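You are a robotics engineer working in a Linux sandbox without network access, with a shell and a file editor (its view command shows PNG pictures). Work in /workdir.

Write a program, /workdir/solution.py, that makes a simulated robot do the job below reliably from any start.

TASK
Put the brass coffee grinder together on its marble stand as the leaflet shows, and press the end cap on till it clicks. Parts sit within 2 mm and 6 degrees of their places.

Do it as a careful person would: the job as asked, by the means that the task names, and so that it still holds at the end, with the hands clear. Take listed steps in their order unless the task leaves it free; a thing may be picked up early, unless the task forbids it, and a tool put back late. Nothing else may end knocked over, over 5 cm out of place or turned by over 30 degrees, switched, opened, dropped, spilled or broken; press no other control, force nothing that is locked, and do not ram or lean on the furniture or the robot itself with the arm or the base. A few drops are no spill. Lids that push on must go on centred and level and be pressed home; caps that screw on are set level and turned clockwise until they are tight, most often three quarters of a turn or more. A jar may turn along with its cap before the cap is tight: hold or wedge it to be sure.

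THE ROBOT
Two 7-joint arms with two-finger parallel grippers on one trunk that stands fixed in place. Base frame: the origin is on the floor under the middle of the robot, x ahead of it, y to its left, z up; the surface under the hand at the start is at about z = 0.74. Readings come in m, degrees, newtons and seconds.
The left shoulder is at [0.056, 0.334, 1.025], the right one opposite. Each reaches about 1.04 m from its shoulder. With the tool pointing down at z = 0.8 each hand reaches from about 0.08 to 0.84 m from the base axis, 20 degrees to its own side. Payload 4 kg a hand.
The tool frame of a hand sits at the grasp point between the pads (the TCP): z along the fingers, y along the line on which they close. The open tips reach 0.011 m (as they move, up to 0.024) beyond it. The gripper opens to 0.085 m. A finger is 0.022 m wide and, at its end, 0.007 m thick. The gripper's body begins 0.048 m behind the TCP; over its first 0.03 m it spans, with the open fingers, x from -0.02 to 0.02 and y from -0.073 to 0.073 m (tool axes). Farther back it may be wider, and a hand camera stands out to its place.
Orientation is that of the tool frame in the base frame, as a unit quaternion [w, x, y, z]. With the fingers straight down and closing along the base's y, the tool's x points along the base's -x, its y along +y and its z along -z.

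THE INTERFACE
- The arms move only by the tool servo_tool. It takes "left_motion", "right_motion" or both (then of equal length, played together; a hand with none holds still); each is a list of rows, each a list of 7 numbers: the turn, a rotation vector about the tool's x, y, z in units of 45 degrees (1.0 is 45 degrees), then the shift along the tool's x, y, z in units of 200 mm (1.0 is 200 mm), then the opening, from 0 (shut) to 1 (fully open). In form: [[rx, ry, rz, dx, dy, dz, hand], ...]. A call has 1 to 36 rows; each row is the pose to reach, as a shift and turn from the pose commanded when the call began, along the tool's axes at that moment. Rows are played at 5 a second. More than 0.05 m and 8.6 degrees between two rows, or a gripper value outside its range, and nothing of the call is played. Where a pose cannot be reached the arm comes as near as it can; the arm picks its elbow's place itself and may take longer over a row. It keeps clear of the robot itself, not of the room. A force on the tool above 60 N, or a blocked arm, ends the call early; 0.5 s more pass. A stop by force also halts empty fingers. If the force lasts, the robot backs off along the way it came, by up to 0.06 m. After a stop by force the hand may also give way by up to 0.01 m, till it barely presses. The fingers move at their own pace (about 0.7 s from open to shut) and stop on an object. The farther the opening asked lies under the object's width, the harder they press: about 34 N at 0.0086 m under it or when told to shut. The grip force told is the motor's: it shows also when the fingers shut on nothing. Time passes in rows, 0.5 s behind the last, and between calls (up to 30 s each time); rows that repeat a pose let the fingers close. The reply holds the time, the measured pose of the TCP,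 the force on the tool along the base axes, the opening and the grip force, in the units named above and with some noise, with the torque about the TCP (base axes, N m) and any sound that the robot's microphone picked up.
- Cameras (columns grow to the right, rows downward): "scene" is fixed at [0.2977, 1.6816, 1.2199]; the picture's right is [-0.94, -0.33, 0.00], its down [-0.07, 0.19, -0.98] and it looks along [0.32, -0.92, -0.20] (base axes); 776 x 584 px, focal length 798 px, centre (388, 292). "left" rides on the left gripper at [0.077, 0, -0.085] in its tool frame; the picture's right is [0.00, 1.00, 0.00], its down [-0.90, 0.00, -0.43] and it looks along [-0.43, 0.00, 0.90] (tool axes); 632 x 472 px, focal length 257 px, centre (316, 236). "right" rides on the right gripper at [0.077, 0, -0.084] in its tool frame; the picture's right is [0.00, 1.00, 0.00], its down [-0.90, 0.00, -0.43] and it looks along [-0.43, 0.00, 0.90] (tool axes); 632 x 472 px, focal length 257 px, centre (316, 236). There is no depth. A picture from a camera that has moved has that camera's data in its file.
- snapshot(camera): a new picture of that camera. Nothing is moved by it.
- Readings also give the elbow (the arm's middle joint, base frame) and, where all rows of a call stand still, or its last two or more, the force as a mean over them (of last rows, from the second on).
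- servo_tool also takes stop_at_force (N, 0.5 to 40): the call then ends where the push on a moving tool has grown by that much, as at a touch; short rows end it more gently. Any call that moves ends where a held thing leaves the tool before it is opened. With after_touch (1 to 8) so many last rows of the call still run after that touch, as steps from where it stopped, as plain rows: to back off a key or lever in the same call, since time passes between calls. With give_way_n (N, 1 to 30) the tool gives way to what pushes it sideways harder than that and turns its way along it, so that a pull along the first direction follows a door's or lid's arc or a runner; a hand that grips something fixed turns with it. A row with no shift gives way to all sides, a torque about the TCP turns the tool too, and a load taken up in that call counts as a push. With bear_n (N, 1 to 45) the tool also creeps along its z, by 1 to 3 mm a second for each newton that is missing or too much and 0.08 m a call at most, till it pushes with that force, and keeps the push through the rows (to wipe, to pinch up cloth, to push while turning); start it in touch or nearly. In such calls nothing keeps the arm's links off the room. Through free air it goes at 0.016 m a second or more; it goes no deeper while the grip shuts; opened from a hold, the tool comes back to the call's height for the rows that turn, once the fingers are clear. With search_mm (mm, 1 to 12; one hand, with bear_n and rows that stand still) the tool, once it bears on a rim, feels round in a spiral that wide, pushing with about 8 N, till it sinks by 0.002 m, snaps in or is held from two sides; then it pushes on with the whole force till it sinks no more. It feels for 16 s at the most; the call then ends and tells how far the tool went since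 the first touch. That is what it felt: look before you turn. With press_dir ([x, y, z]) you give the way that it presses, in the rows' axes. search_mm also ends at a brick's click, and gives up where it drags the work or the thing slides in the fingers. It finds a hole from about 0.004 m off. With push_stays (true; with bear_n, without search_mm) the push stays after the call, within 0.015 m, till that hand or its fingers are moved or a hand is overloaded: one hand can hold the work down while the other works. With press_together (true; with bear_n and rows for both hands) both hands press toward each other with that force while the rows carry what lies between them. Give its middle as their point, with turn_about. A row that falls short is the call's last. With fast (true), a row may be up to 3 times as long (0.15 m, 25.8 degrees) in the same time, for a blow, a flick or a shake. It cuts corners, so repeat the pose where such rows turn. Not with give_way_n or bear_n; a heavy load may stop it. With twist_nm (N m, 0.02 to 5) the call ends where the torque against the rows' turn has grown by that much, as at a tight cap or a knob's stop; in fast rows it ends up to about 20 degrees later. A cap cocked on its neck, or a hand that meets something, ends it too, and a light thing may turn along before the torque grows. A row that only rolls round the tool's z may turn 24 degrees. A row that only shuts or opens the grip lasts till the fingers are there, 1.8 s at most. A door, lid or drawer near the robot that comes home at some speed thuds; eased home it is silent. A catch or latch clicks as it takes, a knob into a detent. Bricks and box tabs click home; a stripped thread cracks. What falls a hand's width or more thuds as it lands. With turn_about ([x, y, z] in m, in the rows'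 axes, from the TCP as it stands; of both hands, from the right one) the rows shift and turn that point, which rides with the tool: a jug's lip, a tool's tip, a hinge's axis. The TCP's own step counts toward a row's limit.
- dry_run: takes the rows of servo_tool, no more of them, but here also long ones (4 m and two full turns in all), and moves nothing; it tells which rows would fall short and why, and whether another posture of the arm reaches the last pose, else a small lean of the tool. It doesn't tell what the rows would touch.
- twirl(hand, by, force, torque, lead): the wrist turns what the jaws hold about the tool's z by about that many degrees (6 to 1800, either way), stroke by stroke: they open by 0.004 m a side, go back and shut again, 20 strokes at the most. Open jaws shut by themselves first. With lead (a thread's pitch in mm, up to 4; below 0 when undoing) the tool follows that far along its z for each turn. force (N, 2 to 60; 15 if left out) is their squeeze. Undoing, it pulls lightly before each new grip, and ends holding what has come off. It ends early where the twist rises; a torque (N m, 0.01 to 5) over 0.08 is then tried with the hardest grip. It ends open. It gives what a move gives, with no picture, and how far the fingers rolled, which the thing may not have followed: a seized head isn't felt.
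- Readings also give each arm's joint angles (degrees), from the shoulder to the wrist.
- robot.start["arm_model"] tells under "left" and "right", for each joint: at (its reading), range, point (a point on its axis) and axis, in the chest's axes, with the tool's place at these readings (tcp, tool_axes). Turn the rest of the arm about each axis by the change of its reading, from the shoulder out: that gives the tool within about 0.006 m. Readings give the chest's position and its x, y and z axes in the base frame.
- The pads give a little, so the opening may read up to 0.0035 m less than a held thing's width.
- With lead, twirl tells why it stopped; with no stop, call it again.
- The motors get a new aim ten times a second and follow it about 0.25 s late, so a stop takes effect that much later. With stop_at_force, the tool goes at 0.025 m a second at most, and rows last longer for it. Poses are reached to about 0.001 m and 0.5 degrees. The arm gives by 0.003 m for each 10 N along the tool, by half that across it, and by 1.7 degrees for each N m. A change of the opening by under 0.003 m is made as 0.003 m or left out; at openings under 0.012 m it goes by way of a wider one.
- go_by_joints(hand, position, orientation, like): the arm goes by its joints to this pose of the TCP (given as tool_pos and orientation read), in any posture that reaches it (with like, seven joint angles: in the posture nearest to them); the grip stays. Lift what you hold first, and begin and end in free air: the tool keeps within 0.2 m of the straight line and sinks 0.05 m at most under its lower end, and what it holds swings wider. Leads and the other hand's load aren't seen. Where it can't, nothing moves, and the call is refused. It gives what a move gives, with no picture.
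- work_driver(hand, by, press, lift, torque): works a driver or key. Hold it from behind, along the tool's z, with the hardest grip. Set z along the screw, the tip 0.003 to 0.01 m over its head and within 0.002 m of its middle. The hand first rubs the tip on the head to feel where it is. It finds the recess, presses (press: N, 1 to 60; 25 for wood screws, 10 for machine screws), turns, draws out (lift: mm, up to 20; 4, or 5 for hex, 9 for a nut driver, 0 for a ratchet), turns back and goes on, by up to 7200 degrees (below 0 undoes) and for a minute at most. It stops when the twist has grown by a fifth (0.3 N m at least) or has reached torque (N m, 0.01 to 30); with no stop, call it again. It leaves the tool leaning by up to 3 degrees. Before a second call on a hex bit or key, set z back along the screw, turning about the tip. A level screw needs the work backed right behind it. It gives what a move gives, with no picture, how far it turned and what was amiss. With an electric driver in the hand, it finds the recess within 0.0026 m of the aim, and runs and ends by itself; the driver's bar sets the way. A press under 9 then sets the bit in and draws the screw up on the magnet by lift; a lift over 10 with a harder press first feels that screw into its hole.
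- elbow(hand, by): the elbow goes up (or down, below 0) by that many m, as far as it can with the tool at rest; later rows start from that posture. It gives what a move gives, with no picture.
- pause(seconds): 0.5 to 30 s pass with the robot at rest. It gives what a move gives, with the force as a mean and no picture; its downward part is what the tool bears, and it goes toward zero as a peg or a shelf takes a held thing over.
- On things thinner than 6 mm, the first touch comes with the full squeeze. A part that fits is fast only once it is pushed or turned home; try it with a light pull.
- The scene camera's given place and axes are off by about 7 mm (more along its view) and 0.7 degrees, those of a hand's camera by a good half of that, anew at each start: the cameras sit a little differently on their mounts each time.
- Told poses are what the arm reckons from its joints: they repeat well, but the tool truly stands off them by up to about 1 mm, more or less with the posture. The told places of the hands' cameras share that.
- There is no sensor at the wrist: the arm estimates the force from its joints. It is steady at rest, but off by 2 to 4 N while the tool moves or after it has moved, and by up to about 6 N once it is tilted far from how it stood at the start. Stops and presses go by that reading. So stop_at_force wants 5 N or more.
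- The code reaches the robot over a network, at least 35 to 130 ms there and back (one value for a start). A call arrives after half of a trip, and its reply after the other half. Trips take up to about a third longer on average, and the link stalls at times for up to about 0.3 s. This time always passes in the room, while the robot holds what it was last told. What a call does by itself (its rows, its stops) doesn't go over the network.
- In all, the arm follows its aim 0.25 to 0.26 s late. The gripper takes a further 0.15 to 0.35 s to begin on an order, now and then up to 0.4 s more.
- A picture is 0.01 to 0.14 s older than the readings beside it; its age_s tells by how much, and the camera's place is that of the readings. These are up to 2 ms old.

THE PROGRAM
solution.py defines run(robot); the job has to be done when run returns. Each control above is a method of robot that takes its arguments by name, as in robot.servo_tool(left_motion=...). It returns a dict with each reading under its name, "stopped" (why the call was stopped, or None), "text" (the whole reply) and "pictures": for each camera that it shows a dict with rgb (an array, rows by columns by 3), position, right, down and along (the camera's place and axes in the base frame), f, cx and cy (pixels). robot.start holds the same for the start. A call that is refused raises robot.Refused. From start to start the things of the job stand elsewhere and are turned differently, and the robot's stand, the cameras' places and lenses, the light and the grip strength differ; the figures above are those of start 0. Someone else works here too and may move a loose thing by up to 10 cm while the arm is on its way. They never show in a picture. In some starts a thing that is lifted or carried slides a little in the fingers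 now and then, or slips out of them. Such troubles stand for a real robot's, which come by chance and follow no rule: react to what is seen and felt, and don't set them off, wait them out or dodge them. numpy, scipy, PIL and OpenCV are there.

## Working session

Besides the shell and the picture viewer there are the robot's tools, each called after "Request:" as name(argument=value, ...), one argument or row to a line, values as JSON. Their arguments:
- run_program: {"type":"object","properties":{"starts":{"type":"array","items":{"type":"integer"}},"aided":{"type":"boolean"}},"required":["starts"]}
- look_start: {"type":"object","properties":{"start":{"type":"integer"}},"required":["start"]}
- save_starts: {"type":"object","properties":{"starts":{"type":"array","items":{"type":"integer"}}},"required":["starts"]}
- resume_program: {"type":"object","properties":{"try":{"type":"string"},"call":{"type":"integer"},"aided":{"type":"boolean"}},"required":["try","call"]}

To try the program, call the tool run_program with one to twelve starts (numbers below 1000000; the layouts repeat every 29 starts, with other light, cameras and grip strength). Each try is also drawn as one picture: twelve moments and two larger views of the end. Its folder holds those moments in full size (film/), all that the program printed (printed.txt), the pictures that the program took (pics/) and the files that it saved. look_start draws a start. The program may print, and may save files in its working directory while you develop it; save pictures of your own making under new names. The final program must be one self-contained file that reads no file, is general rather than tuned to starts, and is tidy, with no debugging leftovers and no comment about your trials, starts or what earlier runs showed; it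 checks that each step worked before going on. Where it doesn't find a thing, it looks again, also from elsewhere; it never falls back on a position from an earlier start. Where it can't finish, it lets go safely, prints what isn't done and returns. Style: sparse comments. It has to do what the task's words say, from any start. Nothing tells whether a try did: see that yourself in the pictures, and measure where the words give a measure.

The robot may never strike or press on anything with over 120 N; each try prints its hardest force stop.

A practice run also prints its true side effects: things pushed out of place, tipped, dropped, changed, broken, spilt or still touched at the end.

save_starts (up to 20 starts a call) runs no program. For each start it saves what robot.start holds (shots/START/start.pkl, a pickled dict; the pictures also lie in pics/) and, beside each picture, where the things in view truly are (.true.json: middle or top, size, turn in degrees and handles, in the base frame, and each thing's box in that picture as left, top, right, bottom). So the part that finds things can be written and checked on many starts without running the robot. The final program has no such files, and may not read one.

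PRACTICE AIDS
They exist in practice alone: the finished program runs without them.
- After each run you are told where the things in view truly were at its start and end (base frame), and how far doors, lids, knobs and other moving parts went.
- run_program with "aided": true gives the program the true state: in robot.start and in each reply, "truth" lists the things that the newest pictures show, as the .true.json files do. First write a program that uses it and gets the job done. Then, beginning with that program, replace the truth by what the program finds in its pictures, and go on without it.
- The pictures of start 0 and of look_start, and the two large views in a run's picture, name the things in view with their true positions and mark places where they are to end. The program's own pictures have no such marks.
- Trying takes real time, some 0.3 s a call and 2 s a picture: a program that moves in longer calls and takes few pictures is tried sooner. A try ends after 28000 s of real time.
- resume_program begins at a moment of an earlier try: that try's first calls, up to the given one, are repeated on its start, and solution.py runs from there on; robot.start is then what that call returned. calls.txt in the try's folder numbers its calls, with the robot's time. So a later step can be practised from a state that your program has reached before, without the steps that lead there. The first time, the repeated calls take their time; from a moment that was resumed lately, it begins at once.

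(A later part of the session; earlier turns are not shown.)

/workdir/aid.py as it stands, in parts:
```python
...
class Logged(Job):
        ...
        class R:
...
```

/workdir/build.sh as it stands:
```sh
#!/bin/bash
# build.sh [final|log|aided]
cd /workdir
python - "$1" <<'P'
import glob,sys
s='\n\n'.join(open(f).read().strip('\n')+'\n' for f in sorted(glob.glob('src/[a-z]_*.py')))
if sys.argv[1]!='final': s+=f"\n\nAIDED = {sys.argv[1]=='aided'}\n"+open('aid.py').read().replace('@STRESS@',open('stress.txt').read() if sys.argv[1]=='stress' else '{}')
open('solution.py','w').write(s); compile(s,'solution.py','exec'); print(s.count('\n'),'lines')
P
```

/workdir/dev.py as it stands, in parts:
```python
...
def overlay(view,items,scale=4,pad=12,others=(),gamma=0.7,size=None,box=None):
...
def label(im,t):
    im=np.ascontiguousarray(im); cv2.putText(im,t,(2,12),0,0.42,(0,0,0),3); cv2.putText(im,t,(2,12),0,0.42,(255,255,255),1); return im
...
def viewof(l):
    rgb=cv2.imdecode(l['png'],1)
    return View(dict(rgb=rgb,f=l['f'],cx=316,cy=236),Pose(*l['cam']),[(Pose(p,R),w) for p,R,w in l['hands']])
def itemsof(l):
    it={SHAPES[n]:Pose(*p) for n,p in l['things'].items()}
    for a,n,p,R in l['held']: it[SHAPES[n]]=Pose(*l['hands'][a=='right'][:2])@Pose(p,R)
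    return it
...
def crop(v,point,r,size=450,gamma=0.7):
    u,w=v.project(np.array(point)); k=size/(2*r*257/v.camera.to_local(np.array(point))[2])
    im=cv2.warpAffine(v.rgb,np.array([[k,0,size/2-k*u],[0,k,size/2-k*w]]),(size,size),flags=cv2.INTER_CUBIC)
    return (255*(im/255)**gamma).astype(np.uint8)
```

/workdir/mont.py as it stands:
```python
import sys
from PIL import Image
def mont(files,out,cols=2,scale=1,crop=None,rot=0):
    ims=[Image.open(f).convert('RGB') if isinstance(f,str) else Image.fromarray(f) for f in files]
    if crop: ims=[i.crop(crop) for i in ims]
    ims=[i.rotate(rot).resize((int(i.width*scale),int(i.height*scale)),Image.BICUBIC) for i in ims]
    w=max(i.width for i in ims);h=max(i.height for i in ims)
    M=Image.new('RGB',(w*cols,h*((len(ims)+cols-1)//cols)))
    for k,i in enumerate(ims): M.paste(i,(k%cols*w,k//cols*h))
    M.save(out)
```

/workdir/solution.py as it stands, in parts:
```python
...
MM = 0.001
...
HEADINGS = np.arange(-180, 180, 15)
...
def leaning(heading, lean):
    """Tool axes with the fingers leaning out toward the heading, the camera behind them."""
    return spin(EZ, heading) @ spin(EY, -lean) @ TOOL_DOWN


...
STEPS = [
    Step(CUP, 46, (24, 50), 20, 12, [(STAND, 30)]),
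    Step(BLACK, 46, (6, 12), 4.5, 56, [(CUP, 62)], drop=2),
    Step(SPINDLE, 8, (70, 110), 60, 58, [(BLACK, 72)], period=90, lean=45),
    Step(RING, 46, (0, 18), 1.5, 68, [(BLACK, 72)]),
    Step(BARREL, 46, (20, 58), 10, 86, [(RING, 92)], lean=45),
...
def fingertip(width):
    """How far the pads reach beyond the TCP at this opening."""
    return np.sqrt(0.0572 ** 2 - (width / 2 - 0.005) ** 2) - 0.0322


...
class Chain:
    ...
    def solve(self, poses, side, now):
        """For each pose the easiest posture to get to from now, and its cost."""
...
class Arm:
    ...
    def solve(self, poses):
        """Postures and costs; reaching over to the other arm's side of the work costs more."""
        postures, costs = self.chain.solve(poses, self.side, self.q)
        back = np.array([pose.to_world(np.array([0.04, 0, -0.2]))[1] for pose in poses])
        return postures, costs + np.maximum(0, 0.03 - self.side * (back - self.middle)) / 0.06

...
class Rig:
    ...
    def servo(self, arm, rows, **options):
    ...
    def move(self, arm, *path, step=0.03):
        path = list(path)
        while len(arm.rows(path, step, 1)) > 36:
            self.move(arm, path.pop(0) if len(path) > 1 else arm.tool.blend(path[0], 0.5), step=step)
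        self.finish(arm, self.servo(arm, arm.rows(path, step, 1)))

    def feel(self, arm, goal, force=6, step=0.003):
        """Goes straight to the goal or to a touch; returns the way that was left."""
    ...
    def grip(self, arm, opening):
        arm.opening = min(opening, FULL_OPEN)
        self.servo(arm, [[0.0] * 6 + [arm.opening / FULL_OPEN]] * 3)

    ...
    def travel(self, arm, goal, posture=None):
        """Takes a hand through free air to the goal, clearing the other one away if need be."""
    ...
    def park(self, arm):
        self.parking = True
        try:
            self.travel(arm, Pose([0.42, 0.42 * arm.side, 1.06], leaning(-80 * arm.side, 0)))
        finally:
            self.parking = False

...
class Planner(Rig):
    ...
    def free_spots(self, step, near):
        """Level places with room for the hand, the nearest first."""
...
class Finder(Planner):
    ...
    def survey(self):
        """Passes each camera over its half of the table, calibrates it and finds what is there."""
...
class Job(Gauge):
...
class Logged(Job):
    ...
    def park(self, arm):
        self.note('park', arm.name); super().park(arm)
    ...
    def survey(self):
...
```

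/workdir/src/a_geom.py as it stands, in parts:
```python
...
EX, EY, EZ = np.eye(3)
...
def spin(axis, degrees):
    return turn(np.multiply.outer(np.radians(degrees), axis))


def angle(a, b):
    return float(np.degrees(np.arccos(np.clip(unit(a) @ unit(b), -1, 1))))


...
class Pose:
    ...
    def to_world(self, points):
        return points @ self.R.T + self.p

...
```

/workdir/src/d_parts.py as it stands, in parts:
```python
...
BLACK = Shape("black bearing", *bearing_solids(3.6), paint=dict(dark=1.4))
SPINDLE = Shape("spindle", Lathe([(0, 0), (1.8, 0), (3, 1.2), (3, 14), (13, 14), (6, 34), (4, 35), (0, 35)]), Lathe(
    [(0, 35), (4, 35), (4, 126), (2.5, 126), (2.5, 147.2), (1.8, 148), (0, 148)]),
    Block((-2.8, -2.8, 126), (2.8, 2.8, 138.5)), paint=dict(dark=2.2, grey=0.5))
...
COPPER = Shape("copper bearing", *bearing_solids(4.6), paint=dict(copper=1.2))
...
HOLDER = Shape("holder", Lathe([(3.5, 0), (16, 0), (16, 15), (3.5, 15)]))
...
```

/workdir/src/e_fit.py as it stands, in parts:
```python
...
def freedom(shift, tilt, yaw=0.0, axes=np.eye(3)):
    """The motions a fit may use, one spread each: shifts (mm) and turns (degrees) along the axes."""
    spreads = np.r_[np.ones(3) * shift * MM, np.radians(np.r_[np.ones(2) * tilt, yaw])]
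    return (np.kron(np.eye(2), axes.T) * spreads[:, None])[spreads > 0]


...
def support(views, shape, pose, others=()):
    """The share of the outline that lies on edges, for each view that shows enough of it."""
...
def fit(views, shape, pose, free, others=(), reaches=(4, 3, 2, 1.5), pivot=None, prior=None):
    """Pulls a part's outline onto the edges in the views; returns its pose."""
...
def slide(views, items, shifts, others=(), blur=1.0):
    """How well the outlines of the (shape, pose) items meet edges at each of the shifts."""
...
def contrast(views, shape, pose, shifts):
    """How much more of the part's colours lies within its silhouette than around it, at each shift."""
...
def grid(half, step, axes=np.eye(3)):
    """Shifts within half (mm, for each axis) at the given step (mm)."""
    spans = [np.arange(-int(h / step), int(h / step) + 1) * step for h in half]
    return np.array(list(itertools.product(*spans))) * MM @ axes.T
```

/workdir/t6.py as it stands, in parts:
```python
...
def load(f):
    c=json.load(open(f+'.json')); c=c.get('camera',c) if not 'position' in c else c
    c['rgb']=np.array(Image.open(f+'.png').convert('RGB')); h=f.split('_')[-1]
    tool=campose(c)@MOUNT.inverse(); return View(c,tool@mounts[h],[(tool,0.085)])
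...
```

```bash
cd /workdir; cat > t28.py <<'P'
from dev import *
ims=[]; 
for p in sorted(glob.glob('runs/01[678]_*/log.pkl')):
    log=pickle.load(open(p,'rb')); out=[]
    for l in log:
        if l['tag'][-1]!='confirm': continue
        v=None; it=itemsof(l)
        for sh,key in ((BLACK,'black bearing'),(COPPER,'copper bearing')):
            if sh not in it or sh.name in l['placed'] or key not in l['truth']: continue
            cam=Pose(*l['cam'])
            if np.linalg.norm(it[sh].p-cam.p)>0.21 or angle(it[sh].p-cam.p,cam.axis)>20 or it[sh].tilt>5: continue
            v=v or viewof(l); r=[]
            for fl in (0,1):
                q=it[sh]@(Pose([0,0,0.016],spin(EX,180)) if fl else Pose())
                sf=grid((6,6,0),1); q=q+sf[slide([v],[(sh,q)],sf).argmax()]
                q=fit([v],sh,q,freedom([3,3,0.1],0,0)); r.append((support([v],sh,q)[0],q))
            t=l['truth'][key]['tilt']
            out.append(f"{key[:3]}{'!' if t>90 else ''} {r[0][0]-r[1][0]:+.2f}")
            if t>90 or (p[5:16] in('018_start18','017_start21','017_start4/') ):
                ims.append(np.vstack([label(crop(v,it[sh].p+0.008*EZ,0.03,260,0.5),f'{t}')]+[cv2.resize(overlay(v,[(sh,q)],size=260,gamma=0.5),(260,260)) for _,q in r]))
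    print(p[5:16],' '.join(out))
cv2.imwrite('pics/a.png',np.hstack(ims[:6] if len(ims)<7 else ims[:2]+ims[-4:])[...,::-1])
P
python t28.py
```

```text
016_start0/ 
016_start1/ bla +0.10 cop +0.04
016_start18 bla +0.10 bla +0.05 cop +0.03
016_start2/ bla +0.07 cop +0.04
016_start3/ bla +0.06 cop +0.02 cop -0.00 cop +0.01
016_start5/ bla +0.03 bla +0.00 bla +0.07 cop +0.02
017_start0/ 
017_start16 bla +0.03 cop +0.03
017_start17 
017_start21 bla +0.05 cop +0.01
017_start26 bla +0.08 cop +0.04
017_start4/ bla +0.04 cop +0.03
017_start6/ bla +0.01 bla +0.06 cop +0.06
017_start8/ 
018_start0/ 
018_start1/ bla +0.06 cop +0.05
018_start15 bla +0.03 cop +0.02
018_start18 bla +0.08 bla +0.10 bla! -0.15 cop +0.04
018_start20 
018_start5/ bla +0.08 cop +0.01 cop -0.01
018_start7/ bla -0.02
018_start8/ bla +0.07 cop +0.07 cop +0.03
```

View /workdir/pics/a.png

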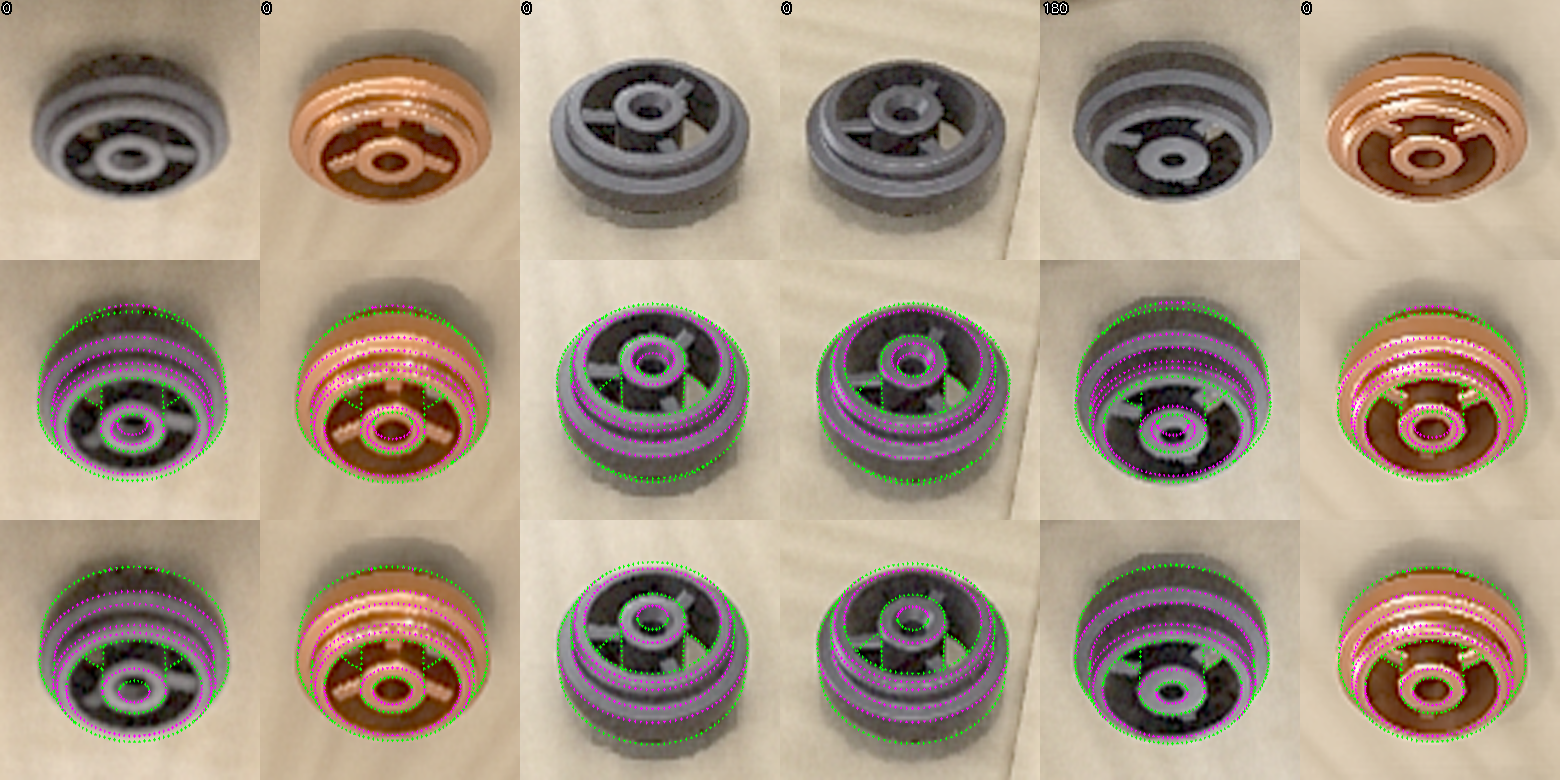

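```bash
cd /workdir; cat > t29.py <<'P'
from dev import *
for p in sorted(glob.glob('runs/01[678]_*/log.pkl')):
    log=pickle.load(open(p,'rb')); out=[]
    for l in log:
        it=itemsof(l)
        if l['tag'][-1]=='confirm' and SPINDLE in it and HOLDER in it:
            cam=Pose(*l['cam']); mid=it[SPINDLE].to_world(SPINDLE.middle)
            if 'spindle' not in l['placed'] and np.linalg.norm(mid-cam.p)<0.23 and angle(mid-cam.p,cam.axis)<20 and len(out)<8 and l['placed'][-1:]==['black bearing']:
                v=viewof(l); r=[]
                for d in (0,0.02):
                    q=it[SPINDLE]+d*cam.R[:,0]; sf=grid((6,6,0),1); q=q+sf[slide([v],[(SPINDLE,q)],sf).argmax()]
                    q=fit([v],SPINDLE,q,freedom([3,3,0.1],0,0)); r.append(support([v],SPINDLE,q)[0]); 
                    if not d: r.append(contrast([v],SPINDLE,q,np.zeros((1,3)))[0])
                out.append('SP %.2f/%.2f/%.2f'%tuple(r))
        if l['tag'][-1]!='measure_hold' or l['tag'][-2]!='fetch': continue
        for sh,key in ((BLACK,'black bearing'),(COPPER,'copper bearing')):
            if not any(h[1]==sh.name for h in l['held']): continue
            v=viewof(l); r=[]
            for fl in (0,1):
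                q=it[sh]@(Pose([0,0,0.016],spin(EX,180)) if fl else Pose())
                sf=grid((2,2,1),0.5); q=q+sf[slide([v],[(sh,q)],sf).argmax()]
                q=fit([v],sh,q,freedom(1,2,0),reaches=(2,1.5,1.5)); r.append(support([v],sh,q)[0])
            t=l['truth'].get(key,{}).get('tilt',-1)
            out.append(f"{key[:3]}{'!' if t>150 else ''} {r[0]-r[1]:+.2f}")
    print(p[5:16],' '.join(out))
P
python t29.py
```

```text
016_start0/ 
016_start1/ bla +0.09 SP 0.59/0.49/0.12 cop +0.02
016_start18 bla +0.10 bla +0.12 SP 0.54/0.49/0.06 cop +0.05
016_start2/ bla +0.04 SP 0.47/0.49/0.10 cop +0.03
016_start3/ bla +0.09 SP 0.50/0.56/0.12 cop +0.03
016_start5/ bla +0.07 SP 0.48/0.44/0.11 cop +0.04
017_start0/ 
017_start16 bla +0.12 SP 0.56/0.33/0.13 cop +0.04
017_start17 
017_start21 bla +0.06 SP 0.44/0.40/0.12 cop +0.02
017_start26 bla +0.08 SP 0.47/0.46/0.09 cop +0.01
017_start4/ bla +0.10 SP 0.53/0.37/0.11 cop +0.03
017_start6/ bla +0.08 SP 0.54/0.63/0.13 cop +0.04
017_start8/ 
018_start0/ bla +0.09 SP 0.60/0.41/0.11
018_start1/ bla +0.14 SP 0.59/0.47/0.10 cop +0.01
018_start15 bla +0.08 SP 0.53/0.64/0.12 cop +0.04
018_start18 bla +0.12 bla +0.13 bla! -0.13 SP 0.58/0.52/0.09 cop +0.05
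018_start20 
018_start5/ bla +0.09 SP 0.49/0.47/0.09 cop +0.04
018_start7/ bla +0.13 SP 0.31/-0.06/0.13 SP 0.32/-0.00/0.13 SP 0.33/-0.01/0.13 SP 0.31/-0.01/0.12 SP 0.27/-0.00/0.12 SP 0.32/-0.03/0.12 SP 0.27/-0.00/0.12
018_start8/ bla +0.08 SP 0.49/0.49/0.07 cop +0.11 cop +0.03
```

```bash
cd /workdir; ./build.sh final; cat >> solution.py <<'P'

def run(robot):
    np.set_printoptions(precision=1, suppress=True)
    job = Job(robot); job.survey()
    step = STEPS[6]
    for arm in job.arms:
        for near in ([0.45, 0.35*arm.side, 0], [0.72, 0.3*arm.side, 0], [0.58, 0.1*arm.side, 0]):
            spot = job.free_spots(step, np.array(near))[0]
            tools = [Pose(spot + fingertip(0.046) * EZ, leaning(h, 0)) for h in HEADINGS]
            tool = tools[arm.solve(tools)[1].argmin()]
            arm.opening = 0.072
            job.travel(arm, tool + 0.05 * EZ)
            out = []
            for gap in (1, 0, -1, -2):
                job.grip(arm, 0.072)
                job.feel(arm, tool + gap * MM * EZ, force=8, step=0.005)
                a = arm.tool.p[2]; f = arm.force[2]; arm.opening = 0.046
                r = job.servo(arm, [[0.0] * 6 + [0.046 / 0.085]] * 3)
                out.append('%+d: %.1f>%.1f %.0fN%s' % (gap, (a - tool.p[2]) * 1000, (arm.tool.p[2] - tool.p[2]) * 1000, arm.force[2] - f, ' STOP' if r['stopped'] else ''))
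            print(arm.name[0], (spot * 1000).round(), 'w%.1f' % (arm.width * 1000), ' | '.join(out))
            job.move(arm, tool + 0.06 * EZ)
        job.park(arm)
P
```

```text
1802 lines
```

Request:
run_program(
  starts=[5,6],
  aided=true,
)

```text
start 5: the program ran to its end; ended at 207 s after 108 calls; force stops 0; side effects: none; picture: runs/019_start5/film.png
truly, at the start (base frame, m): marble stand middle [0.607, 0.047, 0.767], turned -102.0 degrees; grinder cup middle [0.531, 0.165, 0.765], turned -24.0 degrees; black bearing middle [0.727, -0.348, 0.76], turned 54.0 degrees; burr spindle middle [0.72, -0.135, 0.827], turned -90.0 degrees; burr ring middle [0.72, 0.195, 0.764], turned -38.0 degrees; grinder barrel middle [0.653, -0.079, 0.783], turned -6.0 degrees; copper bearing middle [0.796, 0.246, 0.76], turned -164.0 degrees; domed lid middle [0.632, -0.215, 0.762], turned 180.0 degrees; red collar middle [0.743, 0.431, 0.756], turned 32.0 degrees; grinder crank middle [0.779, 0.349, 0.766], turned 27.0 degrees; end cap middle [0.775, -0.251, 0.761], turned 156.0 degrees; grinder board middle [0.735, 0.025, 0.753], turned -90.0 degrees
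truly, at the end (base frame, m): marble stand middle [0.607, 0.047, 0.767], turned -102.0 degrees; grinder cup middle [0.531, 0.165, 0.765], turned -24.0 degrees; black bearing middle [0.727, -0.348, 0.76], turned 54.0 degrees; burr spindle middle [0.72, -0.135, 0.827], turned -90.0 degrees; burr ring middle [0.72, 0.195, 0.764], turned -37.0 degrees; grinder barrel middle [0.653, -0.079, 0.783], turned -6.0 degrees; copper bearing middle [0.796, 0.246, 0.76], turned -164.0 degrees; domed lid middle [0.632, -0.215, 0.762], turned 180.0 degrees; grinder crank middle [0.779, 0.349, 0.766], turned 27.0 degrees; end cap middle [0.775, -0.251, 0.761], turned 156.0 degrees
l [520. 340. 740.] w46.9 +1: 0.3>0.4 0N | +0: 0.2>0.2 -0N | -1: -0.9>-0.3 2N | -2: -2.1>-0.4 3N
l [620. 300. 752.] w46.9 +1: 1.0>1.2 -0N | +0: 0.3>0.3 0N | -1: -0.7>-0.1 0N | -2: -2.1>-0.3 3N
l [620. 280. 752.] w46.9 +1: 0.8>0.9 -0N | +0: -0.1>-0.1 0N | -1: -0.7>0.0 2N | -2: -2.2>-0.2 3N
r [ 520. -360.  740.] w46.5 +1: 0.7>1.0 -0N | +0: -0.4>-0.4 0N | -1: -0.4>-0.4 -0N | -2: -2.6>-0.8 2N
r [ 620. -260.  752.] w46.5 +1: 1.2>1.2 0N | +0: -0.5>-0.4 0N | -1: -0.2>-1.0 -1N | -2: -2.0>-1.0 3N
r [ 520. -120.  740.] w45.8 +1: 1.3>1.4 0N | +0: 0.0>0.1 0N | -1: -1.0>-0.9 -0N | -2: -2.1>-1.2 2N

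start 6: the program ran to its end; ended at 196 s after 108 calls; force stops 0; side effects: none; picture: runs/019_start6/film.png
truly, at the start (base frame, m): marble stand middle [0.509, 0.046, 0.765], turned -55.0 degrees; grinder cup middle [0.487, 0.26, 0.765], turned 42.0 degrees; black bearing middle [0.742, -0.339, 0.76], turned 62.0 degrees; burr spindle middle [0.67, -0.135, 0.827], turned -90.0 degrees; burr ring middle [0.751, 0.26, 0.764], turned 97.0 degrees; grinder barrel middle [0.493, -0.342, 0.776], turned 84.0 degrees; copper bearing middle [0.747, 0.141, 0.76], turned 101.0 degrees; domed lid middle [0.483, -0.253, 0.75], turned 57.0 degrees; red collar middle [0.627, 0.119, 0.756], turned 37.0 degrees; grinder crank middle [0.563, 0.411, 0.766], turned 38.0 degrees; end cap middle [0.706, -0.183, 0.761], turned 90.0 degrees; grinder board middle [0.685, 0.025, 0.753], turned -90.0 degrees
truly, at the end (base frame, m): marble stand middle [0.509, 0.046, 0.765], turned -55.0 degrees; grinder cup middle [0.487, 0.26, 0.765], turned 42.0 degrees; black bearing middle [0.742, -0.339, 0.76], turned 62.0 degrees; burr spindle middle [0.67, -0.135, 0.827], turned -90.0 degrees; burr ring middle [0.751, 0.26, 0.764], turned 97.0 degrees; grinder barrel middle [0.493, -0.342, 0.776], turned 84.0 degrees; copper bearing middle [0.747, 0.141, 0.76], turned 101.0 degrees; domed lid middle [0.483, -0.253, 0.75], turned 57.0 degrees; red collar middle [0.627, 0.119, 0.756], turned 37.0 degrees; grinder crank middle [0.563, 0.411, 0.766], turned 38.0 degrees; end cap middle [0.706, -0.183, 0.761], turned 90.0 degrees
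truly, parts that move: brown mailer left inner wall turns from 90 (shut) to 0 (open) degrees: 0 at the start, 0 to 0 on the way, 0 at the end; brown mailer left wall top turns from 90 (shut) to 0 (open) degrees: 0 at the start, 0 to 0 on the way, 0 at the end; brown mailer left lid wing turns from 90 (shut) to 0 (open) degrees: 0 at the start, 0 to 0 on the way, 0 at the end
l [420. 380. 740.] w46.4 +1: 0.5>0.6 -0N | +0: 0.6>0.4 0N | -1: -0.9>-0.6 1N | -2: -2.8>-0.7 6N
l [620. 300. 752.] w46.4 +1: 1.0>1.0 1N | +0: 0.7>0.7 0N | -1: -1.3>-0.8 0N | -2: -1.7>-0.8 2N
l [620. 240. 752.] w46.8 +1: 0.5>0.5 -0N | +0: 0.4>0.2 0N | -1: -0.9>-0.8 1N | -2: -1.8>-0.8 1N
r [ 580. -220.  752.] w46.4 +1: 1.2>1.2 0N | +0: 0.1>-0.7 1N | -1: -0.7>-0.7 0N | -2: -2.1>-0.8 2N
r [ 620. -280.  752.] w46.4 +1: 1.1>1.2 0N | +0: 0.2>0.2 0N | -1: -1.3>-0.9 1N | -2: -3.1>-1.1 2N
r [ 580. -220.  752.] w46.4 +1: 1.1>1.0 0N | +0: -0.1>0.0 0N | -1: -0.9>-0.8 1N | -2: -2.4>-0.7 3N
```

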